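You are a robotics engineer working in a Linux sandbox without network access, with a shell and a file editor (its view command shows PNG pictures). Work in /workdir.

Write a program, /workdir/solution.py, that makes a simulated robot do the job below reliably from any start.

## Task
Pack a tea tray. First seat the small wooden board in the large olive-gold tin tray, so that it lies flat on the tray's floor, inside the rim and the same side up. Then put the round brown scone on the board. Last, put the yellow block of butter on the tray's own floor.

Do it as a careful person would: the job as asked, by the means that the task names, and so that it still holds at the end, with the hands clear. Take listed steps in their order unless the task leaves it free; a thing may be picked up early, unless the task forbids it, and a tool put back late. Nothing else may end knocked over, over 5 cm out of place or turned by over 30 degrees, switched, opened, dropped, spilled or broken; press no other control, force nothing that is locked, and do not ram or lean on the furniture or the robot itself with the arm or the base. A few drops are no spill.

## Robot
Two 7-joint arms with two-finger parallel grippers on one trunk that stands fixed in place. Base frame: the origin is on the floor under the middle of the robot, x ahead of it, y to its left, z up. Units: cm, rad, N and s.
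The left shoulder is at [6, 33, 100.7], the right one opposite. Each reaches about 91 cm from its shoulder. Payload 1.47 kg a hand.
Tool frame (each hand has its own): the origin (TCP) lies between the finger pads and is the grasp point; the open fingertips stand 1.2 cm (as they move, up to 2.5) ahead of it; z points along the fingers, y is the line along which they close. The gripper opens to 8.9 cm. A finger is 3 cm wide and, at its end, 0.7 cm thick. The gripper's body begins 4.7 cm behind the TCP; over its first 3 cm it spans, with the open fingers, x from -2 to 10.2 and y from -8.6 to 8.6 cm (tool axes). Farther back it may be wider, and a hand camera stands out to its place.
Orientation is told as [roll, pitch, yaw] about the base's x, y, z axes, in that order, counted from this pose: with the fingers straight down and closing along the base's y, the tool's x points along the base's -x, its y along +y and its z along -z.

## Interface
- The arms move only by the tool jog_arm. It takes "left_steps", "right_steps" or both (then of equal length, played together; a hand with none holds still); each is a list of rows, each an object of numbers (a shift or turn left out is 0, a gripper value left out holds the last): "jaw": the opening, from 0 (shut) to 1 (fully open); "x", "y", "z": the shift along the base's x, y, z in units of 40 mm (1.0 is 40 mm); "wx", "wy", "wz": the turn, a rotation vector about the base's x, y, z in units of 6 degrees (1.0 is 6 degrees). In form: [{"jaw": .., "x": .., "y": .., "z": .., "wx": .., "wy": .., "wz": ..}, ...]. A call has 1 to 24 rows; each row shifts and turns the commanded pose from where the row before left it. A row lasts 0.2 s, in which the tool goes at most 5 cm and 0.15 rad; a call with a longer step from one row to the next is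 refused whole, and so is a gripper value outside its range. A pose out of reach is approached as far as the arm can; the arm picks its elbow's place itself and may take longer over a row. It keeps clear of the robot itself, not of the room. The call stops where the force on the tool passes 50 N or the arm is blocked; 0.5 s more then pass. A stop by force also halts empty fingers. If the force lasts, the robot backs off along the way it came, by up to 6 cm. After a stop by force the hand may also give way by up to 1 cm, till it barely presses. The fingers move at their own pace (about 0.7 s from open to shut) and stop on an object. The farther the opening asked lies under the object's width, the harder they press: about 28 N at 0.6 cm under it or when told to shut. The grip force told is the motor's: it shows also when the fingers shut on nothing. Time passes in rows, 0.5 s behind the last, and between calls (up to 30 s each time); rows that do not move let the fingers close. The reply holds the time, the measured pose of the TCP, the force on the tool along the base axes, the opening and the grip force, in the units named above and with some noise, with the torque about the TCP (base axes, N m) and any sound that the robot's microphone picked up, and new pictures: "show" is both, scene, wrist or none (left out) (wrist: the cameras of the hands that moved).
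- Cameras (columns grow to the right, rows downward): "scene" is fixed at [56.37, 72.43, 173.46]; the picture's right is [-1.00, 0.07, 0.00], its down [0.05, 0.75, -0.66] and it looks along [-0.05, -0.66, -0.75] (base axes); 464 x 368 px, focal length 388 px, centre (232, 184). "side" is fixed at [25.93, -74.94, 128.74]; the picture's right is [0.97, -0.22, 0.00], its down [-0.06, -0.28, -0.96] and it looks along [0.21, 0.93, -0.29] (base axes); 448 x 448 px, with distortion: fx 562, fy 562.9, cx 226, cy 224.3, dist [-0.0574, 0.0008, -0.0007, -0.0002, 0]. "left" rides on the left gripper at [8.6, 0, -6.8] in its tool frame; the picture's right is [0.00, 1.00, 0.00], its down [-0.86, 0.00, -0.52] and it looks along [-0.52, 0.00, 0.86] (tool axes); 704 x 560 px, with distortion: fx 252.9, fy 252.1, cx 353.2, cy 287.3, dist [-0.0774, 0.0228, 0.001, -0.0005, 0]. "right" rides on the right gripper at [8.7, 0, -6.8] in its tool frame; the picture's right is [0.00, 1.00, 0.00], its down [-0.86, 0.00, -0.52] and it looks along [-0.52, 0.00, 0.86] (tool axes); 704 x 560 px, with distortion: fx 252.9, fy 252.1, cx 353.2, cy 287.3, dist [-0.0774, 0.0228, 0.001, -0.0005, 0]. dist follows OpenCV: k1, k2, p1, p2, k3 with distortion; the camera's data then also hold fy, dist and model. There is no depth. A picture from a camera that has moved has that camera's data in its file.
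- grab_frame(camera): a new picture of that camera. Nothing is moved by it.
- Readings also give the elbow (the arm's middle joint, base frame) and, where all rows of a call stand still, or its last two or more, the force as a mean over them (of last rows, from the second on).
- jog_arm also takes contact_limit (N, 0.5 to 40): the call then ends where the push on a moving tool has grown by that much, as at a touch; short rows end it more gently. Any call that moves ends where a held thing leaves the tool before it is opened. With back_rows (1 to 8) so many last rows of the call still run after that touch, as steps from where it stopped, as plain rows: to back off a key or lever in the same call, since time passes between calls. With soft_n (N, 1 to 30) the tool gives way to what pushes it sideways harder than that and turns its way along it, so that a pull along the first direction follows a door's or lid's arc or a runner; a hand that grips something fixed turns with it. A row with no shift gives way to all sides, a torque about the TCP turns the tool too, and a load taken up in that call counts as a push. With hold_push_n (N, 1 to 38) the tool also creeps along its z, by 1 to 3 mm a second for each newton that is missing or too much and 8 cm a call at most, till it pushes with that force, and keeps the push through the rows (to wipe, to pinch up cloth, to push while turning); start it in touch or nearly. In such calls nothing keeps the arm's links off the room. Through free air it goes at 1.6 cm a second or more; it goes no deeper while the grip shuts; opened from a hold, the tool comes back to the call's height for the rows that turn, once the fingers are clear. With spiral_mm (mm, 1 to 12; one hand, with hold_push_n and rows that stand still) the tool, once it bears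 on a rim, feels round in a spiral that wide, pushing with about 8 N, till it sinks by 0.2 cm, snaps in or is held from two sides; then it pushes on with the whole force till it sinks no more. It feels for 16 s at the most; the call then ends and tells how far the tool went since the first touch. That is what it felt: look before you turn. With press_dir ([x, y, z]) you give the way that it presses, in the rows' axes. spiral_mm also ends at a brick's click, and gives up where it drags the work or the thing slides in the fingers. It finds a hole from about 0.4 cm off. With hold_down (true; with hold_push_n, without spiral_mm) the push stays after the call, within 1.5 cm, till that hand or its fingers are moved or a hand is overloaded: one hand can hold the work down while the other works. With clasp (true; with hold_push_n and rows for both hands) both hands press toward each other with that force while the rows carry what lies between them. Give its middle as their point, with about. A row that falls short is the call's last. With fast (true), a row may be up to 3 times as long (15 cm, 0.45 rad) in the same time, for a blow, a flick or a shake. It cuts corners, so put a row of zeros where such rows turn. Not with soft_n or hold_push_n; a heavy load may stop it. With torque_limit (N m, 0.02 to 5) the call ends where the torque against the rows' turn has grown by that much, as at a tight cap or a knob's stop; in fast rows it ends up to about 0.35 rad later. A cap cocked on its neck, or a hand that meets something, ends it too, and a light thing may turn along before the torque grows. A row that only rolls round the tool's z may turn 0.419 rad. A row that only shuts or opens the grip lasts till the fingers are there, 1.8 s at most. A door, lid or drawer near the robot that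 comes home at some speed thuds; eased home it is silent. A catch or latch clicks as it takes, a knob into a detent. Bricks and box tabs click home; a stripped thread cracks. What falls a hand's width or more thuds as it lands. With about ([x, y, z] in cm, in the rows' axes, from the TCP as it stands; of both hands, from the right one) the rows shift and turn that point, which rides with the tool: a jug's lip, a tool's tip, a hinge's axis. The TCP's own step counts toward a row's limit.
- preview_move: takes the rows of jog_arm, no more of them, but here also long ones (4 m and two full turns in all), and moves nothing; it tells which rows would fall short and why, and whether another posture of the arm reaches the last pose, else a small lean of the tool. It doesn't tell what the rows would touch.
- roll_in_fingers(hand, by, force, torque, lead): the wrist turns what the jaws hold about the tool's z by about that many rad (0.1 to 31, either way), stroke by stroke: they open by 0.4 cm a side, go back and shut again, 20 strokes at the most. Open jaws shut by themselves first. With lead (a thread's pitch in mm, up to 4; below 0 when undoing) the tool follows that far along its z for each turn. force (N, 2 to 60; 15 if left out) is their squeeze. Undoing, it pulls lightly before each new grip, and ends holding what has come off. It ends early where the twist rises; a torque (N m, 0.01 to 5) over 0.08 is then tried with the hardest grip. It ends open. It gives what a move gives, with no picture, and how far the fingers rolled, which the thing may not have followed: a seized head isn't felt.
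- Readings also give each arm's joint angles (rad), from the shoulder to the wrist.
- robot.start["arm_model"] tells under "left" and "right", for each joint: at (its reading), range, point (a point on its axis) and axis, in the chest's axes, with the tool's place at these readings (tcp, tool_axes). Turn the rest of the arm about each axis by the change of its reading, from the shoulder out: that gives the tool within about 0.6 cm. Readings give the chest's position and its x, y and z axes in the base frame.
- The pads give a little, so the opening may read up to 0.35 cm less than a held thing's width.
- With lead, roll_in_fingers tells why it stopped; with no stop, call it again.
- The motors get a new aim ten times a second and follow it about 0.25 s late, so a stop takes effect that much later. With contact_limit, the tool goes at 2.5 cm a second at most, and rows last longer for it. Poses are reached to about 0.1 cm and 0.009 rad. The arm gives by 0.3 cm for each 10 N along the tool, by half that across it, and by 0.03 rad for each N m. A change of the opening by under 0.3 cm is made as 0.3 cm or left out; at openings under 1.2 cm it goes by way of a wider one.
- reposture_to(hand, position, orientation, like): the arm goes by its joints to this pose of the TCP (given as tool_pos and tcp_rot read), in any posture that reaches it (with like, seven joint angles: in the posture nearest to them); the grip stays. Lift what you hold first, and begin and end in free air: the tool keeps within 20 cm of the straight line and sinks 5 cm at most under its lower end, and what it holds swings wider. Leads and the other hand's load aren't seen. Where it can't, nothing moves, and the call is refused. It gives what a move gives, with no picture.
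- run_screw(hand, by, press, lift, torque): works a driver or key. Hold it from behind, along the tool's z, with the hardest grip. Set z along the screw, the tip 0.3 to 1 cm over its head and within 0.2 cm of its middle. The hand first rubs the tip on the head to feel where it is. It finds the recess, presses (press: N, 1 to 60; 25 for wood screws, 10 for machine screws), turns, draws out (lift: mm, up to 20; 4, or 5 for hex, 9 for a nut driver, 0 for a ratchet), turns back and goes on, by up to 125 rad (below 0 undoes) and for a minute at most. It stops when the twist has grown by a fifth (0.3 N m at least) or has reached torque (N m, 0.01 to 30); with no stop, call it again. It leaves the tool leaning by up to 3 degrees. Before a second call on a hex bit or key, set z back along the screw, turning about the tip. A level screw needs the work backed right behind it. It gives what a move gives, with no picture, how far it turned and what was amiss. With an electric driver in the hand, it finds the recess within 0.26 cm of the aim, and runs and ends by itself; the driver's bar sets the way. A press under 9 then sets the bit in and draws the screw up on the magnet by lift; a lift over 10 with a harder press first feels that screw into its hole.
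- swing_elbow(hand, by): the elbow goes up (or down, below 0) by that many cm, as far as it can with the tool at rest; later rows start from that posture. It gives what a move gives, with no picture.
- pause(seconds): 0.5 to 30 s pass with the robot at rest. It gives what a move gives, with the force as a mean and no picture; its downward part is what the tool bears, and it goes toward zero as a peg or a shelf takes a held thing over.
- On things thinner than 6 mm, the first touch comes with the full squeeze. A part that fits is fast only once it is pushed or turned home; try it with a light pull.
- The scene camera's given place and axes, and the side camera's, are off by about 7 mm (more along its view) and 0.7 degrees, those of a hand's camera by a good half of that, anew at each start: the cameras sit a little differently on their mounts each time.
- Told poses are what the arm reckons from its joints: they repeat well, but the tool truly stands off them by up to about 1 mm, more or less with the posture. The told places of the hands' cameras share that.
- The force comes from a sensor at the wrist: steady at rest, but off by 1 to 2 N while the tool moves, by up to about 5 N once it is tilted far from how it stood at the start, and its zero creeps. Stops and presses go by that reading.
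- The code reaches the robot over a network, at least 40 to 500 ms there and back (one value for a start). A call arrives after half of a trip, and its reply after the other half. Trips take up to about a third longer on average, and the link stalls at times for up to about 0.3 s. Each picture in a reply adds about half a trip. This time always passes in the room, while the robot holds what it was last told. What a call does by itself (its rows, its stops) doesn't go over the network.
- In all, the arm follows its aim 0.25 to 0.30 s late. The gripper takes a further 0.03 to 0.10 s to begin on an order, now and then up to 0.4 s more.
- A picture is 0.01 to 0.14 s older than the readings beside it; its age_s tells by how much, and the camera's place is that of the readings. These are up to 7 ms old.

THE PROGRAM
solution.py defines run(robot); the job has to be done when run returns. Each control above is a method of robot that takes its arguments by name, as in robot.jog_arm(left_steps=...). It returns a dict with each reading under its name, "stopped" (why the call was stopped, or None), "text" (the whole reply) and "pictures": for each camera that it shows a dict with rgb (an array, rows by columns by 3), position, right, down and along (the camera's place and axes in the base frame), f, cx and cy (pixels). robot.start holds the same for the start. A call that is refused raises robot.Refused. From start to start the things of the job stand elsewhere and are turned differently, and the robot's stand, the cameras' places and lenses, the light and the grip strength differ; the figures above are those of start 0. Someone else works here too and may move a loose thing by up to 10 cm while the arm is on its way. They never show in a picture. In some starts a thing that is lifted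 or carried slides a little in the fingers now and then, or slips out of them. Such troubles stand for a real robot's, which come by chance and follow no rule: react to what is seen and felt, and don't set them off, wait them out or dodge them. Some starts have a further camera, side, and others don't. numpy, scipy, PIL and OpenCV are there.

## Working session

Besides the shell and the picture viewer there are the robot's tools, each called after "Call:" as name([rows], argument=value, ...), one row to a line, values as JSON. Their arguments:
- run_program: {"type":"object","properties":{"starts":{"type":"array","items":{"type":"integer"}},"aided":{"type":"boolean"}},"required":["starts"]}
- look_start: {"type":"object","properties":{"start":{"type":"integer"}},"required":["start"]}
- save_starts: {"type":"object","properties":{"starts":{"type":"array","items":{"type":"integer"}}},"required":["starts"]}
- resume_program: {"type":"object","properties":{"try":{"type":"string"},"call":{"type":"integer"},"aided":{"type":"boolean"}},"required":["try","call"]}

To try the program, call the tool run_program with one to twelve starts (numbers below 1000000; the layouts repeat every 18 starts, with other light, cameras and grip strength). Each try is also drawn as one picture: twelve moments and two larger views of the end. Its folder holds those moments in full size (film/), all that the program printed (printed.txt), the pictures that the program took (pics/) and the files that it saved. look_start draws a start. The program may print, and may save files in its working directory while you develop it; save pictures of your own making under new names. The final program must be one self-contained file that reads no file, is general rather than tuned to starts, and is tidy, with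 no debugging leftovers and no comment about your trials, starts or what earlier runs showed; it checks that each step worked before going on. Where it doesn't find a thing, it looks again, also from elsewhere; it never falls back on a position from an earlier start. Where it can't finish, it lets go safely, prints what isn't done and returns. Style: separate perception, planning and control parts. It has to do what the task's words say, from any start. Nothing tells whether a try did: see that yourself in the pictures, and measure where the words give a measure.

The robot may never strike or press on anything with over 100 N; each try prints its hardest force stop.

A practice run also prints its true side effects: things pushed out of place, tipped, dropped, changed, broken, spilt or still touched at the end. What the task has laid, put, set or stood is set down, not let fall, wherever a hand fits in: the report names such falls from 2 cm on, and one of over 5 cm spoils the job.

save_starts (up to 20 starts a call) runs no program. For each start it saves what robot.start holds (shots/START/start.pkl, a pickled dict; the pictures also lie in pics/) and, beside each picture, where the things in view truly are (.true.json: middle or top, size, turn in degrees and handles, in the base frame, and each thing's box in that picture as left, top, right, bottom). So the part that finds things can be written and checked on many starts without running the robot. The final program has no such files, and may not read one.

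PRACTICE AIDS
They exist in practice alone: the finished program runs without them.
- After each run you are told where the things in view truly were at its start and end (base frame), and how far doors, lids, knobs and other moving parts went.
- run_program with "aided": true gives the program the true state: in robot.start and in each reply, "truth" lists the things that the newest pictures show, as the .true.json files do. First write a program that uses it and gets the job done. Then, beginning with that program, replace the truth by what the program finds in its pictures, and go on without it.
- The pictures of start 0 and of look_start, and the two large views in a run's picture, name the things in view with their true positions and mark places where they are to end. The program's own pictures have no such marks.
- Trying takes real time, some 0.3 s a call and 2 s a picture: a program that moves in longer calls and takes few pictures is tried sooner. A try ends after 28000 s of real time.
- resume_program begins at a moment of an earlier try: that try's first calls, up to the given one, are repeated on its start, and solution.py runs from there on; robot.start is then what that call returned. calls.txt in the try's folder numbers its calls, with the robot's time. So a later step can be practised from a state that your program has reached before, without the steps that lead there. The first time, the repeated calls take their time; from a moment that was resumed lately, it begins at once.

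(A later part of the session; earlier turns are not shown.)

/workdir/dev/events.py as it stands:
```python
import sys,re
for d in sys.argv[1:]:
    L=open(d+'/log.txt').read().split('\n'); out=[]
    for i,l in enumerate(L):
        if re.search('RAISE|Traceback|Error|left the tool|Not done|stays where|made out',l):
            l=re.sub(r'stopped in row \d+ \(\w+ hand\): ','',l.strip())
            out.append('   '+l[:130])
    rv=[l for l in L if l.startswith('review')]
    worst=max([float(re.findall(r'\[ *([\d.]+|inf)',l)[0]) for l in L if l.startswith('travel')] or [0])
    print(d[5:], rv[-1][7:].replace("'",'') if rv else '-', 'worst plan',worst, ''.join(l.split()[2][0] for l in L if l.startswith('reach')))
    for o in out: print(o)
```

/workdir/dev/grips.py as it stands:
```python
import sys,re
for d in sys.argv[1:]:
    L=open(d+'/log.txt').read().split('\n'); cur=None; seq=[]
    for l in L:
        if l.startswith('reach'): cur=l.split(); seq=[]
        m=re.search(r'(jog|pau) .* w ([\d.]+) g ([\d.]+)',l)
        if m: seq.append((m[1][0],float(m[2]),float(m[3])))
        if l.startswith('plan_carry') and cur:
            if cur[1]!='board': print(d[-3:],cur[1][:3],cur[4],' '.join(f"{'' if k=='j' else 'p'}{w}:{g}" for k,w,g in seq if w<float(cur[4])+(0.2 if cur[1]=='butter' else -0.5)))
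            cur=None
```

```bash
cd /workdir && python3 dev/events.py runs/015_*; python3 dev/grips.py runs/015_*
```

```text
015_start115 (board, 4.0, 0.96) (scone, 2.3, 0.93) (butter, 3.0, 0.9) worst plan 18.3 lrl
   52 jog r t 112.4 [47.72, -42.2, 94.5] F [-0.3, -0.1, 0.2] w 6.13 g 11.8 the held thing left the tool; the commanded pose is now th
015_start116 (board, 3.4, 0.99) (scone, 2.3, 0.89) (butter, 4.1, 1.0) worst plan 5.1 lrl
   52 jog r t 122.6 [53.14, -19.36, 94.63] F [-0.4, 0.6, 1.3] w 6.4 g 8.3 the held thing left the tool; the commanded pose is now the
015_start117 (board, 3.0, 0.96) (scone, 2.4, 0.59) (butter, 4.2, 1.0) worst plan 5.6 lrl
015_start118 (board, 3.1, 0.95) (scone, 2.1, 0.91) (butter, 2.9, 0.98) worst plan 23.3 lrl
   86 jog l t 184.2 [81.42, 19.04, 94.94] F [-0.1, -0.5, 1.2] w 5.12 g 0.8 the held thing left the tool; the commanded pose is now th
015_start119 (board, 2.5, 1.0) (scone, 2.2, 0.88) (butter, 4.1, 0.82) worst plan 8.9 lrl
015_start120 (board, 3.8, 0.97) (scone, 2.3, 0.92) (butter, 3.9, 0.96) worst plan 12.9 lll
   RAISE travel reposture_to was refused: it found no way there; nothing moved
   53 jog l t 101.2 [54.98, 12.9, 94.52] F [0.1, -0.4, -0.2] w 6.48 g 0.7 the held thing left the tool; the commanded pose is now the
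015_start121 (board, 4.2, 0.99) (scone, 2.3, 0.99) (butter, 4.1, 0.81) worst plan 7.5 lrlll
   RAISE run the butter has been moved
   98 jog l t 194.1 [70.17, 27.57, 98.83] F [0.3, 0.5, 0.8] w 4.67 g 0.0 the held thing left the tool; the commanded pose is now the 
   RAISE run the butter has slipped out of the fingers
   119 jog l t 227.9 [69.75, 27.72, 94.25] F [-0.5, 0.3, 0.0] w 4.6 g 0.3 the held thing left the tool; the commanded pose is now the
   123 jog l t 233.2 [69.77, 27.7, 94.28] F [-0.4, 0.4, 0.1] w 4.49 g 2.3 the held thing left the tool; the commanded pose is now the
   127 jog l t 238.9 [69.78, 27.7, 94.23] F [-0.3, 0.3, 0.1] w 4.53 g 0.1 the held thing left the tool; the commanded pose is now the
015_start122 (board, 4.3, 0.99) (scone, 1.9, 0.8) (butter, 4.4, 0.97) worst plan 17.6 lrl
   51 jog r t 103.4 [53.18, -29.3, 94.51] F [0.0, 0.3, 0.0] w 6.39 g 1.1 the held thing left the tool; the commanded pose is now the 
   53 jog r t 106.3 [53.16, -29.29, 94.48] F [-0.2, 0.0, 0.9] w 6.24 g 9.2 the held thing left the tool; the commanded pose is now th
   54 jog r t 107.4 [53.13, -29.3, 94.53] F [-0.2, 0.0, 0.6] w 6.27 g 5.9 the held thing left the tool; the commanded pose is now the
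015_start123 (board, 3.6, 0.98) (scone, 2.4, 0.87) (butter, 4.2, 0.97) worst plan 17.3 lrll
   50 jog r t 101.3 [57.83, -37.69, 94.54] F [0.0, 0.4, -0.3] w 6.65 g 0.1 the held thing left the tool; the commanded pose is now th
   52 jog r t 104.6 [57.81, -37.68, 94.56] F [0.3, 0.3, -0.1] w 6.17 g 7.3 the held thing left the tool; the commanded pose is now th
   53 jog r t 105.7 [57.82, -37.67, 94.57] F [-0.3, 0.2, 0.8] w 6.24 g 5.3 the held thing left the tool; the commanded pose is now th
   55 jog r t 108.5 [57.77, -37.67, 94.54] F [0.2, 0.3, -0.2] w 5.92 g 8.5 the held thing left the tool; the commanded pose is now th
   56 jog r t 109.7 [57.81, -37.67, 94.52] F [-0.1, 0.4, 0.5] w 5.83 g 5.9 the held thing left the tool; the commanded pose is now th
   57 jog r t 110.8 [57.79, -37.66, 94.54] F [0.2, 0.4, -0.2] w 5.96 g 8.3 the held thing left the tool; the commanded pose is now th
   RAISE run the butter has been moved
   98 jog l t 180.3 [82.73, 36.56, 93.78] F [0.4, -0.3, 0.0] w 7.63 g 3.2 the held thing left the tool; the commanded pose is now the
015_start124 (board, 2.5, 1.0) (scone, 2.2, 0.85) (butter, 4.8, 0.92) worst plan 13.9 lrl
   54 jog r t 116.8 [48.03, -38.85, 94.52] F [0.4, -0.6, 0.6] w 5.87 g 8.7 the held thing left the tool; the commanded pose is now th
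   55 jog r t 117.9 [48.01, -38.85, 94.53] F [-0.2, 0.0, 1.0] w 5.83 g 5.5 the held thing left the tool; the commanded pose is now th
   56 jog r t 118.9 [47.98, -38.84, 94.55] F [0.2, -0.1, -0.1] w 6.05 g 7.1 the held thing left the tool; the commanded pose is now t
015_start125 (board, 4.2, 0.99) (scone, 1.8, 0.73) (butter, 4.1, 0.99) worst plan 9.7 lrl
   52 jog r t 100.2 [47.75, -31.09, 94.46] F [-0.3, 0.1, -0.6] w 5.83 g 1.1 the held thing left the tool; the commanded pose is now t
   83 jog l t 151.4 [68.78, 46.23, 93.67] F [-0.2, 0.2, 0.1] w 7.68 g 3.3 the held thing left the tool; the commanded pose is now the
015_start126 (board, 4.4, 0.96) (scone, 2.4, 0.92) (butter, 3.9, 1.0) worst plan 9.5 lrl
115 sco 6.8 6.27:1.7 6.08:3.3 6.13:11.8 5.85:4.0 p5.85:3.7 p5.85:3.4
115 but 5.0 5.07:0.1 4.84:3.2 p4.84:3.6
116 sco 6.8 6.1:1.7 5.81:3.6 p5.85:3.6
116 but 5.0 5.07:0.1 4.81:3.4 p4.81:3.8
117 sco 6.8 6.05:2.2 5.91:5.6 p5.81:2.8 p5.81:2.3
117 but 5.0 5.08:0.6 4.89:6.2 p4.89:7.0
118 sco 6.8 6.2:2.8 5.92:3.8 p5.92:3.7 p5.92:4.0
118 but 5.0 5.12:0.8 5.12:1.2 4.96:5.4 p4.96:5.5
119 sco 6.8 6.11:1.9 5.84:3.4 p5.84:2.8
119 but 8.0 8.19:0.1 7.92:0.8 7.68:3.7 p7.68:3.7
120 sco 6.8 6.0:2.6 5.8:2.3 p5.8:3.2
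120 but 8.0 7.92:1.1 7.72:4.9 p7.72:4.7
121 sco 6.8 6.12:3.0 5.89:3.5 p5.89:3.6
121 but 5.0 5.08:0.0 4.81:3.8 p4.81:3.9
121 but 5.0 5.08:0.1 4.71:0.5 p4.71:0.7 4.99:0.1 4.6:0.3 4.6:1.1 p4.6:0.9 4.6:0.8 4.49:2.3 4.49:1.6 p4.49:1.8 4.49:1.6 4.53:0.1 4.32:1.9
122 sco 6.8 6.24:9.2 6.27:5.9 6.12:3.3 5.97:5.3 p5.97:4.4
122 but 5.0 5.07:0.0 4.83:3.3 p4.83:3.0
123 sco 6.8 6.17:7.3 6.24:5.3 6.12:1.6 5.92:8.5 5.83:5.9 5.96:8.3 p5.92:10.9
123 but 8.0 7.88:1.0 7.63:3.2 7.6:2.6 p7.63:2.3 7.6:1.8 7.44:5.3 p7.44:5.7
124 sco 6.8 6.27:2.3 6.07:2.0 5.87:8.7 5.83:5.5 6.05:7.1 p5.72:6.4
124 but 8.0 7.96:3.0 7.72:6.9 p7.77:6.8
125 sco 6.8 6.12:2.9 5.83:1.1 5.39:0.1 p5.81:2.9
125 but 8.0 7.92:1.2 7.68:3.3 7.68:4.0 p7.68:4.3
126 sco 6.8 6.11:1.7 5.84:3.0 p5.84:3.5
126 but 8.0 8.17:0.1 7.92:0.7 7.69:5.0 p7.69:5.1
```

```bash
cd /workdir && ls runs/015_start121; cat runs/015_start121/printed.txt; awk '/Transfer|run scone ok/{f=1} f' runs/015_start121/log.txt | cut -c1-220
```

```text
calls.jsonl
calls.txt
film
film.png
log.txt
pics
printed.txt
solution.py
run scone ok
   62 rep r t 131.8 [50.75, -4.09, 110.09] F [0.7, -0.3, -0.2] w 8.23 g 0.1 
   63 rep r t 133.8 [46.51, -1.69, 118.1] F [0.3, -0.1, 0.4] w 8.23 g 0.2 
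travel right [0.3 0.3 0.3 0.3] 3
   64 grab_frame right
locate tray tray [55.9 -1.8 91.9] yaw 90 score 0.97
locate board board [55.4 -7.8 91.8] yaw 3 score 1.00
locate scone scone [55.6 -7.6 94.6] yaw 0 score 1.00
review ('board', 4.2, 1.0) ('scone', 2.4, 1.0)
   65 rep r t 138.2 [44.82, -26.96, 119.37] F [0.2, -0.4, -0.1] w 8.23 g 0.1 
   66 rep r t 140.2 [35.83, -40.82, 117.55] F [0.2, -0.3, 0.4] w 8.23 g 0.1 
travel right [0.6 0.6 0.7 0.7] 0
   67 rep l t 143.3 [54.53, 32.9, 106.17] F [0.2, 0.4, 0.2] w 3.29 g 0.1 
   68 rep l t 144.6 [57.73, 34.54, 107.57] F [-0.1, -0.5, 0.0] w 3.29 g 0.0 
travel left [0.7 0.8 1.1 1.3] 0
   69 grab_frame left
locate butter butter [69.6 34.7 92.4] yaw 56 score 0.90
plan_grasps butter left [2.7 3.1 3.4 3.7]
   70 jog l t 148.8 [57.7, 34.57, 107.55] F [-0.1, 0.3, 0.0] w 7.15 g 0.1 
   71 rep l t 151.4 [55.7, 38.85, 105.15] F [-0.1, 0.2, 0.0] w 7.15 g 0.1 
   72 rep l t 154.3 [67.89, 32.22, 100.25] F [-0.4, 0.3, -0.2] w 7.15 g 0.1 
travel left [2.7 3.1 3.4 3.7] 0
   73 jog l t 155.5 [67.87, 32.24, 100.26] F [-0.1, 0.3, 0.1] w 7.15 g 0.0 
reach butter left 0.7 5.0 [ 0.36  0.53 -0.77] [0.43 0.63 0.64]
   74 grab_frame left
recheck None None
   75 jog l t 157.1 [67.87, 32.23, 100.26] F [-0.2, 0.4, 0.1] w 7.15 g 0.1 
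   76 jog l t 158.1 [67.87, 32.23, 100.26] F [-0.1, 0.3, 0.2] w 7.15 g 0.1 
RAISE run the butter has been moved
Trouble with putting the butter on the tray's floor: the butter has been moved.
   77 rep l t 161.3 [60.7, 26.67, 106.79] F [-0.3, 0.4, -0.1] w 7.15 g 0.1 
   78 rep l t 162.5 [59.79, 30.03, 108.23] F [-0.2, 0.3, -0.2] w 7.15 g 0.0 
travel left [0.7 0.8 0.8 0.8] 0
   79 grab_frame left
locate butter butter [70.2 28.1 92.4] yaw 55 score 0.87
plan_grasps butter left [2.5 2.7 3.6 3.7]
   80 jog l t 166.1 [59.8, 29.99, 108.22] F [-0.1, 0.1, -0.1] w 7.15 g 0.1 
   81 rep l t 169.6 [54.73, 1.09, 102.09] F [0.4, 0.1, 0.2] w 7.15 g 0.0 
   82 rep l t 172.0 [68.48, 25.55, 100.2] F [-0.5, 0.3, 0.2] w 7.15 g 0.0 
travel left [2.5 2.7 3.6 3.7] 0
   83 jog l t 174.0 [68.5, 25.64, 100.32] F [-0.1, 0.4, 0.3] w 7.15 g 0.2 
reach butter left 0.7 5.0 [ 0.36  0.53 -0.77] [0.43 0.63 0.64]
   84 grab_frame left
recheck butter [70.5 28.2 92.4] yaw 55 score 0.89 [0.23 0.02 0.  ]
   85 jog l t 177.0 [69.5, 26.86, 96.75] F [-0.1, 0.3, 0.1] w 7.15 g 0.0 
   86 grab_frame left
recheck butter [70.5 28.1 92.4] yaw 55 score 0.92 [0.12 0.09 0.  ]
   87 jog l t 179.6 [70.16, 27.58, 94.27] F [0.1, 0.3, 0.1] w 7.15 g 0.1 
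   88 grab_frame left
recheck butter [70.5 28.1 92.4] yaw 55 score 0.84 [0.09 0.11 0.  ]
   89 jog l t 181.5 [70.15, 27.57, 94.28] F [0.0, 0.2, 0.2] w 6.07 g 0.0 
   90 jog l t 182.7 [70.15, 27.57, 94.28] F [0.0, 0.4, 0.1] w 5.63 g 0.1 
   91 jog l t 184.0 [70.15, 27.57, 94.28] F [-0.1, 0.3, 0.1] w 5.36 g 0.1 
   92 jog l t 185.2 [70.15, 27.57, 94.28] F [0.1, 0.3, 0.1] w 5.08 g 0.0 
   93 jog l t 186.3 [70.15, 27.57, 94.3] F [-0.1, 0.2, 0.2] w 4.81 g 3.8 
   94 pau l t 187.6 [70.15, 27.56, 94.3] F [0.0, 0.1, 0.5] w 4.81 g 3.9 
plan_carry [70.2 27.6 97.2] [64.8 16.7 97.2] [59.5  5.9 97.2] [59.5  5.9 94.6]
   95 jog l t 190.7 [70.11, 27.54, 97.26] F [-0.1, 0.2, 0.2] w 4.97 g 0.1 
   96 pau l t 192.0 [70.09, 27.55, 97.17] F [-0.1, 0.3, 0.0] w 4.67 g 0.0 
   97 pau l t 193.3 [70.09, 27.55, 97.17] F [-0.1, 0.3, 0.1] w 4.67 g 0.1 
   98 jog l t 194.1 [70.17, 27.57, 98.83] F [0.3, 0.5, 0.8] w 4.67 g 0.0 stopped in row 1 (left hand): the held thing left the tool; the commanded pose is now the measured one
   99 jog l t 195.7 [70.16, 27.6, 98.78] F [-0.1, 0.2, 0.0] w 7.15 g 0.1 
RAISE run the butter has slipped out of the fingers
Trouble with putting the butter on the tray's floor: the butter has slipped out of the fingers.
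   100 rep l t 199.9 [56.29, -0.39, 106.19] F [0.0, 0.4, -0.2] w 7.15 g 0.0 
   101 rep l t 202.0 [61.41, 21.16, 109.06] F [-0.1, 0.3, 0.0] w 7.2 g 0.1 
travel left [1.3 1.3 1.3 1.3] 2
   102 grab_frame left
locate butter butter [70.  28.1 92.4] yaw 53 score 0.90
plan_grasps butter left [2.4 3.4 3.6 3.7]
   103 jog l t 206.3 [61.39, 21.45, 109.05] F [-0.1, 0.4, -0.1] w 7.15 g 0.1 
   104 rep l t 208.8 [63.89, 22.1, 107.3] F [-0.1, 0.7, 0.0] w 7.15 g 0.1 
   105 rep l t 210.2 [68.16, 25.76, 100.26] F [0.3, 0.5, -0.5] w 7.15 g 0.1 
travel left [2.4 3.4 3.6 3.7] 0
   106 jog l t 211.4 [68.14, 25.74, 100.29] F [-0.1, 0.2, 0.0] w 7.2 g 0.1 
reach butter left 0.7 5.0 [ 0.39  0.51 -0.77] [0.46 0.61 0.64]
   107 grab_frame left
recheck butter [70.1 28.2 92.4] yaw 53 score 0.82 [0.12 0.1  0.  ]
   108 jog l t 214.3 [68.99, 26.81, 96.83] F [-0.3, 0.1, -0.1] w 7.15 g 0.1 
   109 grab_frame left
recheck butter [70.1 28.2 92.4] yaw 53 score 0.84 [0.13 0.13 0.  ]
   110 jog l t 216.9 [69.76, 27.73, 94.23] F [-0.4, 0.1, 0.2] w 7.15 g 0.1 
   111 grab_frame left
recheck butter [70.1 28.2 92.4] yaw 52 score 0.82 [0.12 0.17 0.  ]
   112 jog l t 218.7 [69.76, 27.72, 94.23] F [-0.4, 0.1, 0.1] w 6.07 g 0.1 
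   113 jog l t 219.9 [69.76, 27.72, 94.23] F [-0.4, 0.1, 0.0] w 5.68 g 0.1 
   114 jog l t 221.1 [69.76, 27.72, 94.23] F [-0.3, 0.1, 0.0] w 5.36 g 0.0 
   115 jog l t 222.3 [69.76, 27.72, 94.23] F [-0.3, 0.2, 0.1] w 5.08 g 0.1 
   116 jog l t 223.5 [69.76, 27.72, 94.24] F [-0.4, 0.2, 0.2] w 4.71 g 0.5 
   117 pau l t 224.8 [69.76, 27.72, 94.24] F [-0.3, 0.2, 0.2] w 4.71 g 0.7 
   118 jog l t 226.0 [69.76, 27.72, 94.24] F [-0.4, 0.2, 0.2] w 4.99 g 0.1 
   119 jog l t 227.9 [69.75, 27.72, 94.25] F [-0.5, 0.3, 0.0] w 4.6 g 0.3 stopped in row 2 (left hand): the held thing left the tool; the commanded pose is now the measured one
   120 jog l t 229.0 [69.76, 27.72, 94.25] F [-0.5, 0.4, -0.2] w 4.6 g 1.1 
   121 pau l t 230.3 [69.76, 27.72, 94.25] F [-0.5, 0.3, -0.2] w 4.6 g 0.9 
   122 jog l t 231.6 [69.76, 27.71, 94.25] F [-0.4, 0.3, -0.3] w 4.6 g 0.8 
   123 jog l t 233.2 [69.77, 27.7, 94.28] F [-0.4, 0.4, 0.1] w 4.49 g 2.3 stopped in row 2 (left hand): the held thing left the tool; the commanded pose is now the measured one
   124 jog l t 234.4 [69.77, 27.7, 94.28] F [-0.2, 0.3, 0.1] w 4.49 g 1.6 
   125 pau l t 235.8 [69.77, 27.7, 94.28] F [-0.3, 0.2, 0.1] w 4.49 g 1.8 
   126 jog l t 237.0 [69.77, 27.7, 94.28] F [-0.3, 0.3, 0.1] w 4.49 g 1.6 
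   127 jog l t 238.9 [69.78, 27.7, 94.23] F [-0.3, 0.3, 0.1] w 4.53 g 0.1 stopped in row 2 (left hand): the held thing left the tool; the commanded pose is now the measured one
   128 jog l t 240.1 [69.78, 27.71, 94.24] F [-0.4, 0.4, 0.2] w 4.32 g 1.9 
plan_carry [69.8 27.7 97.2] [64.7 16.8 97.2] [59.5  5.9 97.2] [59.5  5.9 94.6]
   129 jog l t 242.7 [69.75, 27.75, 97.14] F [-0.3, 0.4, -1.8] w 4.32 g 2.0 
   130 jog l t 244.8 [64.68, 16.86, 97.18] F [-0.4, 0.8, -1.1] w 4.32 g 1.9 
   131 jog l t 247.0 [59.5, 5.89, 97.36] F [-0.4, 0.4, -1.1] w 4.32 g 2.0 
   132 grab_frame right
locate tray tray [55.7 -2.2 91.9] yaw 90 score 0.73
locate board board [55.4 -7.9 91.8] yaw 3 score 0.90
   133 jog l t 248.8 [59.57, 5.87, 95.92] F [-0.2, 0.2, -1.1] w 4.32 g 1.7 
   134 jog l t 252.1 [59.59, 6.0, 94.61] F [-0.5, 0.3, 0.1] w 4.32 g 2.4 stopped in row 12 (left hand): touch
   135 jog l t 253.7 [59.59, 6.0, 94.61] F [-0.4, 0.4, -0.2] w 6.39 g 0.0 
   136 jog l t 255.7 [57.38, 4.77, 101.72] F [-0.3, 0.3, -0.3] w 6.39 g 0.1 
run butter ok
   137 rep l t 258.6 [52.08, -0.54, 110.58] F [-0.4, 0.5, 0.0] w 6.39 g 0.1 
   138 rep l t 260.0 [46.7, -1.9, 118.22] F [-0.1, 0.5, -0.2] w 6.39 g 0.1 
travel left [0.3 0.3 0.3 0.3] 1
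   139 grab_frame left
locate tray tray [55.9 -2.  91.9] yaw 90 score 0.98
locate board board [55.4 -7.7 91.8] yaw 3 score 0.99
locate scone scone [55.5 -7.6 94.6] yaw 0 score 0.99
locate butter butter [60.1  6.2 92.8] yaw 29 score 0.81
review ('board', 4.2, 0.99) ('scone', 2.3, 0.99) ('butter', 4.1, 0.81)
   140 rep l t 263.8 [47.58, 14.68, 113.39] F [-0.4, 0.3, 0.2] w 6.39 g 0.0 
   141 rep l t 266.6 [41.69, 42.98, 118.37] F [-0.1, 0.4, -0.5] w 6.39 g 0.1 
travel left [0.6 0.6 0.7 0.8] 2
The tray is packed.
cpu 50.815877872
```

View /workdir/runs/015_start121/film.png

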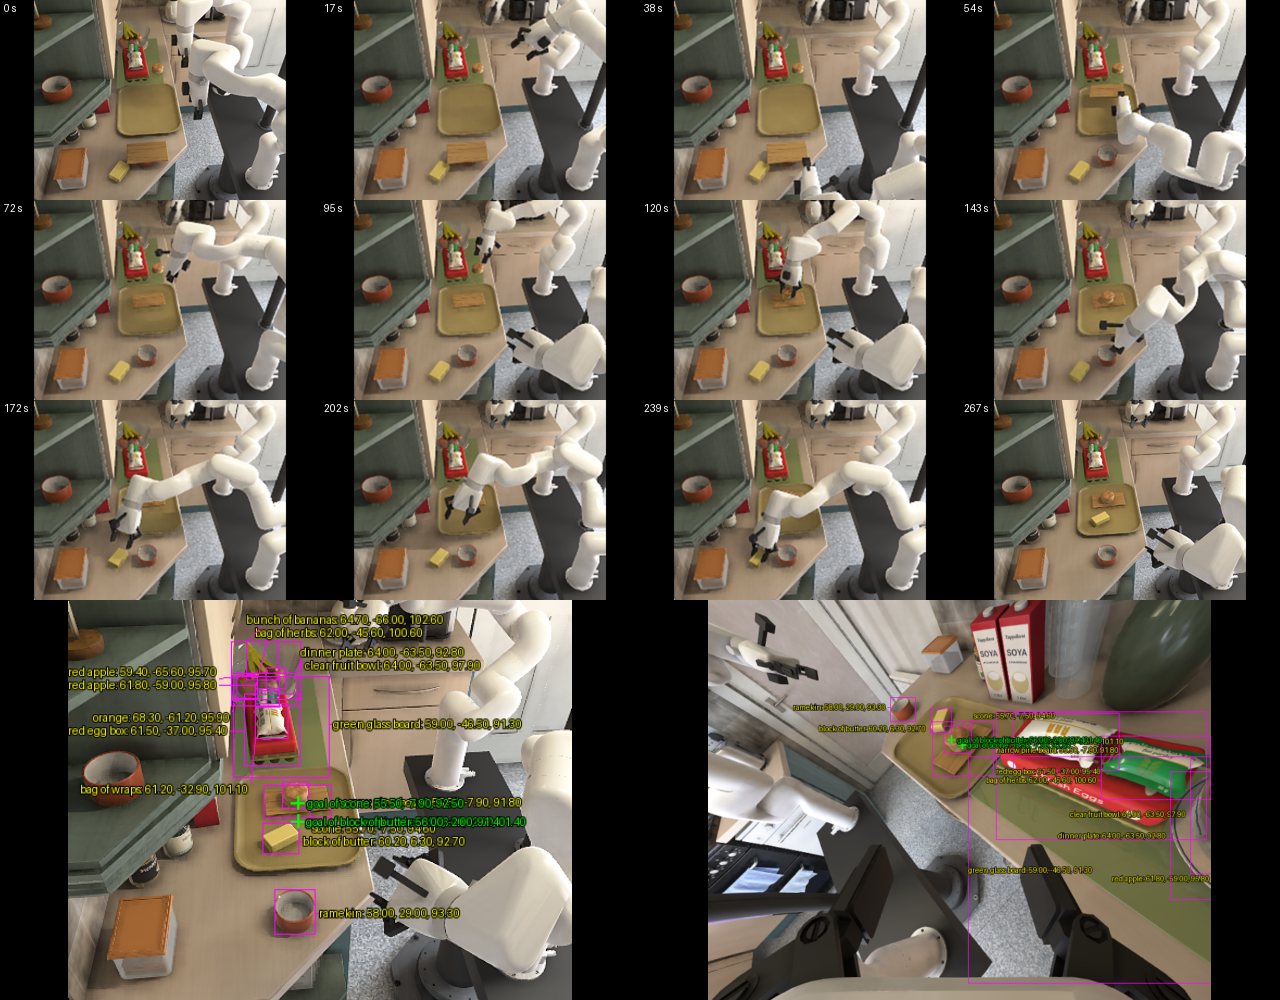

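```bash
cd /workdir && cp solution.py dev/solution_unaided_v2.py && sed -n '80,135p' runs/015_start121/calls.txt | cut -c1-200; cat > dev/exp_head.py <<'EOF'
import json
def run(robot):
    side = SIDE
    def show(tag, r):
        b = [t for t in r.get('truth', []) if 'butter' in t['name']]
        print(tag, 'w', r[side + '_width'], 'g', r[side + '_finger_force'], 'F', r[side + '_wrist_force'], (r['stopped'] or '')[:60], [(t.get('size'), t.get('centre')) for t in b])
        return r
    def jaw(w, n=2):
        return show(f'ask {w:.2f}', robot.jog_arm(**{side + '_steps': [{'jaw': w / 8.9}] * n}))
    def pause(s=0.5):
        return show('   pause', robot.pause(seconds=s))
    def move(n=1, **k):
        return show(f'move {k}', robot.jog_arm(**{side + '_steps': [{a: v / 4 / n for a, v in k.items()}] * n}))
    script(jaw, pause, move)
EOF
cat > dev/exp.py <<'EOF'
SIDE = 'left'
def script(jaw, pause, move):
    for k in range(5):
        jaw(5.39); jaw(5.06); jaw(4.73); pause(); pause(5)
    jaw(7)
EOF
cat dev/exp.py dev/exp_head.py > solution.py
```

```text
80 166.1 s jog_arm
81 169.6 s reposture_to
82 172.0 s reposture_to
83 174.0 s jog_arm
84 174.4 s grab_frame
85 177.0 s jog_arm
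86 177.3 s grab_frame
87 179.6 s jog_arm
88 180.0 s grab_frame
89 181.5 s jog_arm
90 182.7 s jog_arm
91 184.0 s jog_arm
92 185.2 s jog_arm
93 186.3 s jog_arm
94 187.6 s pause
95 190.7 s jog_arm
96 192.0 s pause
97 193.3 s pause
98 194.1 s jog_arm
99 195.7 s jog_arm
100 199.9 s reposture_to
101 202.0 s reposture_to
102 202.4 s grab_frame
103 206.3 s jog_arm
104 208.8 s reposture_to
105 210.2 s reposture_to
106 211.4 s jog_arm
107 211.7 s grab_frame
108 214.3 s jog_arm
109 214.6 s grab_frame
110 216.9 s jog_arm
111 217.2 s grab_frame
112 218.7 s jog_arm
113 219.9 s jog_arm
114 221.1 s jog_arm
115 222.3 s jog_arm
116 223.5 s jog_arm
117 224.8 s pause
118 226.0 s jog_arm
119 227.9 s jog_arm
120 229.0 s jog_arm
121 230.3 s pause
122 231.6 s jog_arm
123 233.2 s jog_arm
124 234.4 s jog_arm
125 235.8 s pause
126 237.0 s jog_arm
127 238.9 s jog_arm
128 240.1 s jog_arm
129 242.7 s jog_arm
130 244.8 s jog_arm
131 247.0 s jog_arm
132 247.3 s grab_frame
133 248.8 s jog_arm
134 252.1 s jog_arm
135 253.7 s jog_arm
```

Call:
resume_program(try="015_start121", call=88, aided=true)

```text
start 121: the program ran to its end; ended at 236 s after 26 calls; force stops 0; side effects: none; picture: runs/016_start121/film.png
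truly, at the start (base frame, cm): narrow pine board middle [58.0, 29.0, 95.9], turned -90.0 degrees; tin tray top [56.0, -2.0, 91.4], turned 0.0 degrees; scone middle [48.3, -33.2, 94.0], turned -104.0 degrees; block of butter middle [69.8, 34.8, 92.3], turned -124.0 degrees; ramekin middle [58.0, 29.0, 93.3], turned -90.0 degrees; tin tray middle [56.0, -2.0, 91.9], turned 0.0 degrees; bag of wraps middle [61.2, -32.9, 101.1]; soya carton middle [79.0, -4.5, 101.4], turned -82.0 degrees
truly, at the end (base frame, cm): narrow pine board middle [55.5, -7.9, 91.8], turned -87.0 degrees; tin tray top [56.0, -2.0, 91.4], turned 0.0 degrees; scone middle [55.7, -7.5, 94.6], turned -73.0 degrees; block of butter middle [70.6, 28.2, 92.3], turned -124.0 degrees; ramekin middle [58.0, 29.0, 93.3], turned -90.0 degrees; shortcake biscuit middle [88.0, 31.0, 94.4], turned -88.0 degrees; shortcake biscuit middle [88.0, 31.0, 93.2], turned -89.0 degrees; shortcake biscuit middle [88.0, 31.0, 92.0], turned -90.0 degrees; biscuit tub middle [88.0, 34.0, 95.2], turned -90.0 degrees; biscuit tub lid middle [88.0, 34.0, 99.9], turned -90.0 degrees; shortcake biscuit middle [88.0, 37.0, 94.4], turned -92.0 degrees; shortcake biscuit middle [88.0, 37.0, 93.2], turned -91.0 degrees; shortcake biscuit middle [88.0, 37.0, 92.0], turned -90.0 degrees; pickled onions jar middle [92.0, 14.0, 96.3], turned -90.0 degrees; mint sauce jar middle [85.0, 6.0, 96.3], turned -90.0 degrees; bag of wraps middle [61.2, -32.9, 101.1]
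truly, parts that move: pan unit drawer slides from 0 (shut) to 370 (open) mm: 0 at the start, 0 to 0 on the way, 0 at the end; corner unit drawer slides from 0 (shut) to 370 (open) mm: 0 at the start, 0 to 0 on the way, 0 at the end
ask 5.39 w 5.36 g 0.1 F [0.1, 0.2, 0.1]  [([8.0, 5.0, 2.7], [70.5, 28.2, 92.3])]
ask 5.06 w 5.08 g 0.1 F [-0.1, 0.4, 0.1]  [([8.0, 5.0, 2.7], [70.5, 28.2, 92.3])]
ask 4.73 w 4.81 g 4.0 F [0.3, 0.3, 0.5]  [([8.0, 5.0, 2.7], [70.5, 28.1, 92.4])]
   pause w 4.81 g 3.2 F [0.1, 0.1, 0.5]  [([8.0, 5.0, 2.7], [70.5, 28.1, 92.3])]
   pause w 4.81 g 3.3 F [0.1, 0.2, 0.7]  [([8.0, 5.0, 2.7], [70.5, 28.1, 92.3])]
ask 5.39 w 5.41 g 0.0 F [0.0, 0.3, 0.1]  [([8.0, 5.0, 2.7], [70.5, 28.1, 92.3])]
ask 5.06 w 5.08 g 0.0 F [0.2, 0.3, 0.1]  [([8.0, 5.0, 2.7], [70.5, 28.1, 92.3])]
ask 4.73 w 4.81 g 3.0 F [0.1, 0.3, 0.4]  [([8.0, 5.0, 2.7], [70.6, 28.1, 92.4])]
   pause w 4.81 g 2.6 F [0.1, 0.2, 0.5]  [([8.0, 5.0, 2.7], [70.6, 28.1, 92.3])]
   pause w 4.81 g 3.5 F [0.1, 0.3, 0.6]  [([8.0, 5.0, 2.7], [70.6, 28.1, 92.3])]
ask 5.39 w 5.41 g 0.0 F [0.0, 0.2, 0.1]  [([8.0, 5.0, 2.7], [70.6, 28.1, 92.3])]
ask 5.06 w 4.99 g 0.1 F [0.1, 0.3, 0.1]  [([8.0, 5.0, 2.7], [70.6, 28.1, 92.3])]
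ask 4.73 w 4.81 g 3.2 F [0.2, 0.3, 0.4]  [([8.0, 5.0, 2.7], [70.6, 28.1, 92.4])]
   pause w 4.81 g 4.1 F [0.1, 0.2, 0.6]  [([8.0, 5.0, 2.7], [70.6, 28.1, 92.3])]
   pause w 4.81 g 3.4 F [0.0, 0.2, 0.7]  [([8.0, 5.0, 2.7], [70.6, 28.1, 92.3])]
ask 5.39 w 5.41 g 0.0 F [-0.1, 0.3, 0.0]  [([8.0, 5.0, 2.7], [70.6, 28.1, 92.3])]
ask 5.06 w 5.08 g 0.0 F [-0.1, 0.3, 0.1]  [([8.0, 5.0, 2.7], [70.6, 28.1, 92.3])]
ask 4.73 w 4.83 g 2.8 F [0.1, 0.3, 0.6]  [([8.0, 5.0, 2.7], [70.6, 28.2, 92.3])]
   pause w 4.83 g 2.6 F [0.1, 0.3, 0.6]  [([8.0, 5.0, 2.7], [70.6, 28.2, 92.3])]
   pause w 4.83 g 2.5 F [0.0, 0.3, 0.7]  [([8.0, 5.0, 2.7], [70.6, 28.2, 92.3])]
ask 5.39 w 5.41 g 0.1 F [-0.1, 0.2, 0.1]  [([8.0, 5.0, 2.7], [70.6, 28.2, 92.3])]
ask 5.06 w 4.99 g 0.1 F [-0.2, 0.3, 0.2]  [([8.0, 5.0, 2.7], [70.6, 28.2, 92.3])]
ask 4.73 w 4.83 g 2.5 F [0.0, 0.2, 0.5]  [([8.0, 5.0, 2.7], [70.6, 28.2, 92.3])]
   pause w 4.83 g 2.6 F [-0.1, 0.3, 0.7]  [([8.0, 5.0, 2.7], [70.6, 28.2, 92.3])]
   pause w 4.83 g 2.5 F [-0.1, 0.3, 0.7]  [([8.0, 5.0, 2.7], [70.6, 28.2, 92.3])]
ask 7.00 w 7.04 g 0.1 F [-0.2, 0.4, 0.1]  [([8.0, 5.0, 2.7], [70.6, 28.2, 92.3])]
```

```bash
cd /workdir && cat > dev/exp.py <<'EOF'
SIDE = 'left'
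def script(jaw, pause, move):
    jaw(5.72); jaw(5.39); jaw(5.06); jaw(4.73); pause(); pause(2); jaw(4.40); pause(); pause(2); pause(5)
    jaw(7)
EOF
cat dev/exp.py dev/exp_head.py > solution.py
```

```text
(no output)
```

Call:
resume_program(try="015_start121", call=111)

```text
start 121: the program ran to its end; ended at 239 s after 11 calls; force stops 0; side effects: none; picture: runs/017_start121/film.png
truly, at the start (base frame, cm): narrow pine board middle [58.0, 29.0, 95.9], turned -90.0 degrees; tin tray top [56.0, -2.0, 91.4], turned 0.0 degrees; scone middle [48.3, -33.2, 94.0], turned -104.0 degrees; block of butter middle [69.8, 34.8, 92.3], turned -124.0 degrees; ramekin middle [58.0, 29.0, 93.3], turned -90.0 degrees; tin tray middle [56.0, -2.0, 91.9], turned 0.0 degrees; bag of wraps middle [61.2, -32.9, 101.1]; soya carton middle [79.0, -4.5, 101.4], turned -82.0 degrees
truly, at the end (base frame, cm): narrow pine board middle [55.5, -7.9, 91.8], turned -87.0 degrees; scone middle [55.7, -7.5, 94.6], turned -73.0 degrees; block of butter middle [70.1, 28.2, 92.3], turned -128.0 degrees; ramekin middle [58.0, 29.0, 93.3], turned -90.0 degrees; shortcake biscuit middle [88.0, 31.0, 94.4], turned -88.0 degrees; shortcake biscuit middle [88.0, 31.0, 93.2], turned -89.0 degrees; shortcake biscuit middle [88.0, 31.0, 92.0], turned -90.0 degrees; biscuit tub middle [88.0, 34.0, 95.2], turned -90.0 degrees; biscuit tub lid middle [88.0, 34.0, 99.9], turned -90.0 degrees; shortcake biscuit middle [88.0, 37.0, 94.4], turned -92.0 degrees; shortcake biscuit middle [88.0, 37.0, 93.2], turned -91.0 degrees; shortcake biscuit middle [88.0, 37.0, 92.0], turned -90.0 degrees; pickled onions jar middle [92.0, 14.0, 96.3], turned -90.0 degrees;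 mint sauce jar middle [85.0, 6.0, 96.3], turned -90.0 degrees; bag of wraps middle [61.2, -32.9, 101.1]; old catalogue middle [63.9, 20.3, 64.2], turned -90.0 degrees
truly, parts that move: pan unit drawer slides from 0 (shut) to 370 (open) mm: 0 at the start, 0 to 0 on the way, 0 at the end
ask 5.72 w 5.68 g 0.1 F [-0.3, 0.2, 0.1]  []
ask 5.39 w 5.36 g 0.1 F [-0.4, 0.1, 0.1]  []
ask 5.06 w 5.08 g 0.1 F [-0.2, 0.1, 0.1]  []
ask 4.73 w 4.71 g 0.3 F [-0.4, 0.1, 0.2]  []
   pause w 4.71 g 0.3 F [-0.4, 0.2, 0.3]  []
   pause w 4.71 g 0.8 F [-0.3, 0.3, 0.5]  []
ask 4.40 w 4.53 g 5.2 F [0.2, 0.1, 0.9]  []
   pause w 4.53 g 5.0 F [-0.6, 0.0, 0.7]  []
   pause w 4.53 g 4.6 F [-0.5, 0.1, 0.6]  []
   pause w 4.53 g 5.5 F [-0.4, 0.0, 0.6]  []
ask 7.00 w 6.99 g 0.0 F [-0.3, 0.2, 0.0]  []
```

```bash
cd /workdir && for s in 103 114; do echo == $s; awk '/reach butter/{f=1} f' runs/014_start$s/log.txt | grep -E 'jog|pau|RAISE|reach|plan_carry' | sed 's/; the commanded pose is now the measured one//' | awk '{ if ($0 ~ /w [5-8]\.[0-9]+ g 0\.[012] *$/ && prev ~ /w [5-8]\.[0-9]+ g 0\.[012] *$/) {} else print; prev=$0}' | cut -c1-170; done
cat > dev/exp.py <<'EOF'
SIDE = 'left'
def script(jaw, pause, move):
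    pause(); jaw(7)
EOF
cat dev/exp.py dev/exp_head.py > solution.py
```

```text
== 103
reach butter left 0.7 5.0 [ 0.36  0.53 -0.77] [0.43 0.63 0.64]
   75 jog l t 152.9 [68.16, 32.31, 100.3] F [0.4, -0.2, 0.3] w 7.2 g 0.0 
RAISE run the butter has been moved
   80 jog l t 161.8 [60.02, 30.09, 108.19] F [0.3, -0.8, 0.0] w 7.2 g 0.1 
reach butter left 1.1 5.0 [ 0.44  0.63 -0.64] [0.37 0.53 0.77]
   85 jog l t 172.2 [73.35, 39.49, 96.78] F [0.5, -0.6, 0.0] w 7.2 g 0.1 
   92 jog l t 180.8 [74.24, 40.7, 94.11] F [0.3, -0.2, 0.6] w 4.89 g 1.9 
   93 pau l t 182.1 [74.24, 40.7, 94.11] F [0.2, -0.5, 0.7] w 4.89 g 1.8 
   94 jog l t 183.3 [74.24, 40.7, 94.11] F [0.4, -0.3, 0.5] w 4.89 g 1.4 
   95 jog l t 184.4 [74.24, 40.7, 94.12] F [0.7, -0.6, 0.5] w 4.81 g 3.5 
   96 pau l t 185.7 [74.24, 40.7, 94.12] F [0.2, -0.6, 0.6] w 4.81 g 3.5 
plan_carry [74.2 40.7 97.1] [65.9 23.3 97.1] [57.6  6.  97.1] [57.6  6.  94.5]
   97 jog l t 188.6 [74.26, 40.77, 97.12] F [0.4, -0.3, 0.3] w 4.68 g 0.1 stopped in row 3 (left hand): the held thing left the tool
   98 pau l t 189.8 [74.26, 40.77, 97.12] F [0.6, -0.4, 0.3] w 4.68 g 0.1 
   99 pau l t 191.1 [74.26, 40.77, 97.12] F [0.3, -0.5, 0.3] w 4.68 g 0.0 
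   100 jog l t 192.6 [74.23, 40.74, 103.1] F [0.4, -0.7, 0.9] w 4.68 g 0.0 
   101 jog l t 194.0 [74.23, 40.79, 103.1] F [0.4, -0.8, 0.5] w 7.15 g 0.0 
RAISE run the butter has slipped out of the fingers
RAISE travel reposture_to was refused: it found no way there; nothing moved
   106 jog l t 207.2 [61.83, 36.3, 106.95] F [0.3, -0.5, 0.3] w 7.15 g 0.0 
reach butter left 1.1 5.0 [ 0.43  0.63 -0.64] [0.36 0.53 0.77]
   111 jog l t 215.2 [73.42, 39.6, 96.86] F [0.6, -0.5, 0.6] w 7.15 g 0.0 
   118 jog l t 223.2 [74.42, 40.86, 94.1] F [0.4, -0.5, 0.6] w 4.89 g 2.5 
   119 pau l t 224.4 [74.42, 40.86, 94.1] F [0.4, -0.5, 0.4] w 4.89 g 2.5 
plan_carry [74.4 40.9 97.1] [66.  23.4 97.1] [57.6  6.  97.1] [57.6  6.  94.5]
   120 jog l t 227.5 [74.43, 40.88, 97.14] F [0.6, -0.4, -0.6] w 4.89 g 1.7 
   121 jog l t 230.3 [65.99, 23.35, 97.06] F [0.1, -0.6, -0.9] w 4.84 g 2.4 
   122 jog l t 233.1 [57.59, 5.84, 97.18] F [0.1, -0.1, -0.5] w 4.84 g 2.3 
   124 jog l t 234.8 [57.6, 6.05, 95.97] F [0.4, -0.9, -0.4] w 4.84 g 1.8 
   125 jog l t 237.3 [57.56, 5.99, 94.94] F [0.7, -0.3, 0.9] w 4.89 g 2.2 stopped in row 9 (left hand): touch
   126 jog l t 238.7 [57.56, 6.0, 94.94] F [0.2, -0.5, 0.5] w 6.37 g 0.1 
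== 114
reach butter left 7.4 8.0 [ 0.5   0.01 -0.87] [0.87 0.02 0.5 ]
   75 jog l t 151.6 [70.33, 25.18, 96.36] F [-0.2, 0.2, -0.1] w 8.88 g 0.1 
   81 jog l t 157.3 [71.19, 25.26, 93.7] F [-0.4, 0.1, 0.6] w 7.84 g 1.4 
   82 pau l t 158.4 [71.19, 25.26, 93.7] F [-0.4, 0.1, 0.7] w 7.84 g 1.8 
   83 jog l t 159.4 [71.19, 25.26, 93.7] F [-0.4, 0.2, 0.7] w 7.84 g 1.6 
   84 jog l t 160.7 [71.19, 25.26, 93.71] F [-0.3, 0.1, 0.4] w 7.76 g 2.9 
   85 pau l t 161.8 [71.19, 25.26, 93.71] F [0.0, 0.0, 0.5] w 7.76 g 2.2 
plan_carry [71.2 25.3 97.9] [58.5 15.7 97.9] [45.8  6.2 97.9] [45.8  6.2 95.3]
   86 jog l t 164.2 [71.22, 25.29, 97.92] F [0.0, -0.1, -0.2] w 7.68 g 0.0 stopped in row 5 (left hand): the held thing left the tool
   87 pau l t 165.3 [71.21, 25.29, 97.93] F [-0.2, -0.1, -0.1] w 7.68 g 0.1 
RAISE run the butter has slipped out of the fingers
   96 jog l t 181.0 [60.48, 27.23, 108.96] F [-0.2, 0.1, -0.2] w 7.16 g 0.0 
reach butter left 7.4 8.0 [ 0.5  -0.02 -0.87] [ 0.87 -0.03  0.5 ]
   101 jog l t 189.2 [70.36, 25.42, 96.27] F [-0.1, 0.0, -0.1] w 8.88 g 0.0 
   107 jog l t 194.7 [71.2, 25.34, 93.75] F [-0.4, -0.2, 0.1] w 7.8 g 0.3 
   108 pau l t 195.9 [71.2, 25.34, 93.75] F [-0.5, -0.3, 0.2] w 7.8 g 0.9 
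   109 jog l t 196.9 [71.2, 25.34, 93.74] F [-0.3, -0.1, -0.1] w 8.08 g 0.0 
   110 jog l t 198.2 [71.2, 25.34, 93.76] F [-0.4, -0.1, 0.2] w 7.76 g 1.3 
   111 pau l t 199.3 [71.2, 25.34, 93.76] F [-0.5, -0.1, 0.3] w 7.76 g 1.0 
   112 jog l t 200.3 [71.19, 25.34, 93.75] F [-0.4, 0.0, -0.1] w 8.04 g 0.0 
   113 jog l t 202.0 [71.15, 25.35, 93.7] F [-0.5, -0.1, -0.9] w 7.68 g 0.4 stopped in row 2 (left hand): the held thing left the tool
   114 jog l t 203.0 [71.16, 25.35, 93.7] F [-0.3, 0.2, -0.3] w 7.68 g 1.1 
   115 pau l t 204.1 [71.16, 25.35, 93.7] F [-0.1, 0.2, -0.4] w 7.68 g 0.7 
   116 jog l t 205.2 [71.16, 25.35, 93.7] F [-0.1, 0.1, -0.3] w 7.68 g 0.7 
   117 jog l t 206.2 [71.16, 25.35, 93.72] F [-0.7, 0.1, 0.2] w 7.56 g 2.8 
plan_carry [71.2 25.4 97.9] [58.5 15.8 97.9] [45.8  6.2 97.9] [45.8  6.2 95.3]
   118 jog l t 208.8 [71.15, 25.36, 97.92] F [-0.2, 0.3, -0.1] w 7.52 g 0.1 stopped in row 5 (left hand): the held thing left the tool
   119 pau l t 209.9 [71.16, 25.34, 97.92] F [-0.3, 0.2, -0.3] w 7.52 g 0.1 
RAISE run the butter has slipped out of the fingers
   126 jog l t 223.0 [60.49, 27.27, 108.94] F [-0.1, 0.5, -0.4] w 7.2 g 0.0 
reach butter left 2.1 5.0 [ 0.17  0.75 -0.64] [0.03 0.65 0.76]
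   134 jog l t 235.9 [71.41, 24.09, 97.04] F [-0.2, 0.0, 0.4] w 7.2 g 0.0 
   140 jog l t 241.8 [71.79, 25.42, 94.54] F [-0.6, 0.0, 0.2] w 5.12 g 0.6 
   141 jog l t 243.0 [71.8, 25.4, 94.55] F [-0.3, -0.4, 0.7] w 4.92 g 4.4 
   142 pau l t 244.2 [71.8, 25.41, 94.55] F [-0.1, -0.4, 0.6] w 4.92 g 4.6 
plan_carry [71.8 25.4 98.7] [65.4 17.4 98.7] [59.   9.4 98.7] [59.   9.4 96.1]
   143 jog l t 247.0 [71.83, 25.48, 98.65] F [-0.6, 0.0, -0.9] w 4.88 g 4.5 
   144 jog l t 249.0 [65.36, 17.39, 98.73] F [-0.4, 0.1, -1.3] w 4.88 g 4.0 
   145 jog l t 250.9 [59.0, 9.48, 98.63] F [-0.1, 0.2, -0.9] w 4.88 g 3.7 
   147 jog l t 252.3 [59.04, 9.48, 97.54] F [-0.4, 0.6, -1.5] w 4.88 g 4.2 
   148 jog l t 255.6 [59.03, 9.46, 95.74] F [-0.4, 0.2, -1.5] w 4.88 g 4.0 
   149 jog l t 256.8 [59.01, 9.42, 95.71] F [-0.4, 0.4, -0.6] w 6.36 g 0.1 
```

Call:
resume_program(try="015_start121", call=126)

```text
start 121: the program ran to its end; ended at 240 s after 2 calls; force stops 0; side effects: butter block broken; picture: runs/018_start121/film.png
truly, at the start (base frame, cm): narrow pine board middle [58.0, 29.0, 95.9], turned -90.0 degrees; tin tray top [56.0, -2.0, 91.4], turned 0.0 degrees; scone middle [48.3, -33.2, 94.0], turned -104.0 degrees; block of butter middle [69.8, 34.8, 92.3], turned -124.0 degrees; ramekin middle [58.0, 29.0, 93.3], turned -90.0 degrees; tin tray middle [56.0, -2.0, 91.9], turned 0.0 degrees; bag of wraps middle [61.2, -32.9, 101.1]; soya carton middle [79.0, -4.5, 101.4], turned -82.0 degrees
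truly, at the end (base frame, cm): narrow pine board middle [55.5, -7.9, 91.8], turned -87.0 degrees; scone middle [55.7, -7.5, 94.6], turned -73.0 degrees; block of butter middle [70.2, 28.2, 92.3], turned -128.0 degrees; ramekin middle [58.0, 29.0, 93.3], turned -90.0 degrees; shortcake biscuit middle [88.0, 31.0, 94.4], turned -88.0 degrees; shortcake biscuit middle [88.0, 31.0, 93.2], turned -89.0 degrees; shortcake biscuit middle [88.0, 31.0, 92.0], turned -90.0 degrees; biscuit tub middle [88.0, 34.0, 95.2], turned -90.0 degrees; biscuit tub lid middle [88.0, 34.0, 99.9], turned -90.0 degrees; shortcake biscuit middle [88.0, 37.0, 94.4], turned -92.0 degrees; shortcake biscuit middle [88.0, 37.0, 93.2], turned -91.0 degrees; shortcake biscuit middle [88.0, 37.0, 92.0], turned -90.0 degrees; pickled onions jar middle [92.0, 14.0, 96.3], turned -90.0 degrees; mint sauce jar middle [85.0, 6.0, 96.3], turned -90.0 degrees; bag of wraps middle [61.2, -32.9, 101.1]; old catalogue middle [63.9, 20.3, 64.2], turned -90.0 degrees
   pause w 4.49 g 1.3 F [-0.4, 0.2, 0.1]  []
ask 7.00 w 6.97 g 0.1 F [-0.5, 0.2, 0.0]  []
```

Call:
resume_program(try="015_start121", call=128)

```text
start 121: the program ran to its end; ended at 243 s after 2 calls; force stops 0; side effects: butter block broken; picture: runs/019_start121/film.png
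truly, at the start (base frame, cm): narrow pine board middle [58.0, 29.0, 95.9], turned -90.0 degrees; tin tray top [56.0, -2.0, 91.4], turned 0.0 degrees; scone middle [48.3, -33.2, 94.0], turned -104.0 degrees; block of butter middle [69.8, 34.8, 92.3], turned -124.0 degrees; ramekin middle [58.0, 29.0, 93.3], turned -90.0 degrees; tin tray middle [56.0, -2.0, 91.9], turned 0.0 degrees; bag of wraps middle [61.2, -32.9, 101.1]; soya carton middle [79.0, -4.5, 101.4], turned -82.0 degrees
truly, at the end (base frame, cm): narrow pine board middle [55.5, -7.9, 91.8], turned -87.0 degrees; scone middle [55.7, -7.5, 94.6], turned -73.0 degrees; block of butter middle [70.2, 28.3, 92.3], turned -128.0 degrees; ramekin middle [58.0, 29.0, 93.3], turned -90.0 degrees; shortcake biscuit middle [88.0, 31.0, 94.4], turned -88.0 degrees; shortcake biscuit middle [88.0, 31.0, 93.2], turned -89.0 degrees; shortcake biscuit middle [88.0, 31.0, 92.0], turned -90.0 degrees; biscuit tub middle [88.0, 34.0, 95.2], turned -90.0 degrees; biscuit tub lid middle [88.0, 34.0, 99.9], turned -90.0 degrees; shortcake biscuit middle [88.0, 37.0, 94.4], turned -92.0 degrees; shortcake biscuit middle [88.0, 37.0, 93.2], turned -91.0 degrees; shortcake biscuit middle [88.0, 37.0, 92.0], turned -90.0 degrees; pickled onions jar middle [92.0, 14.0, 96.3], turned -90.0 degrees; mint sauce jar middle [85.0, 6.0, 96.3], turned -90.0 degrees; bag of wraps middle [61.2, -32.9, 101.1]; old catalogue middle [63.9, 20.3, 64.2], turned -90.0 degrees
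   pause w 4.32 g 1.8 F [-0.4, 0.4, 0.4]  []
ask 7.00 w 6.99 g 0.1 F [-0.4, 0.3, 0.2]  []
```

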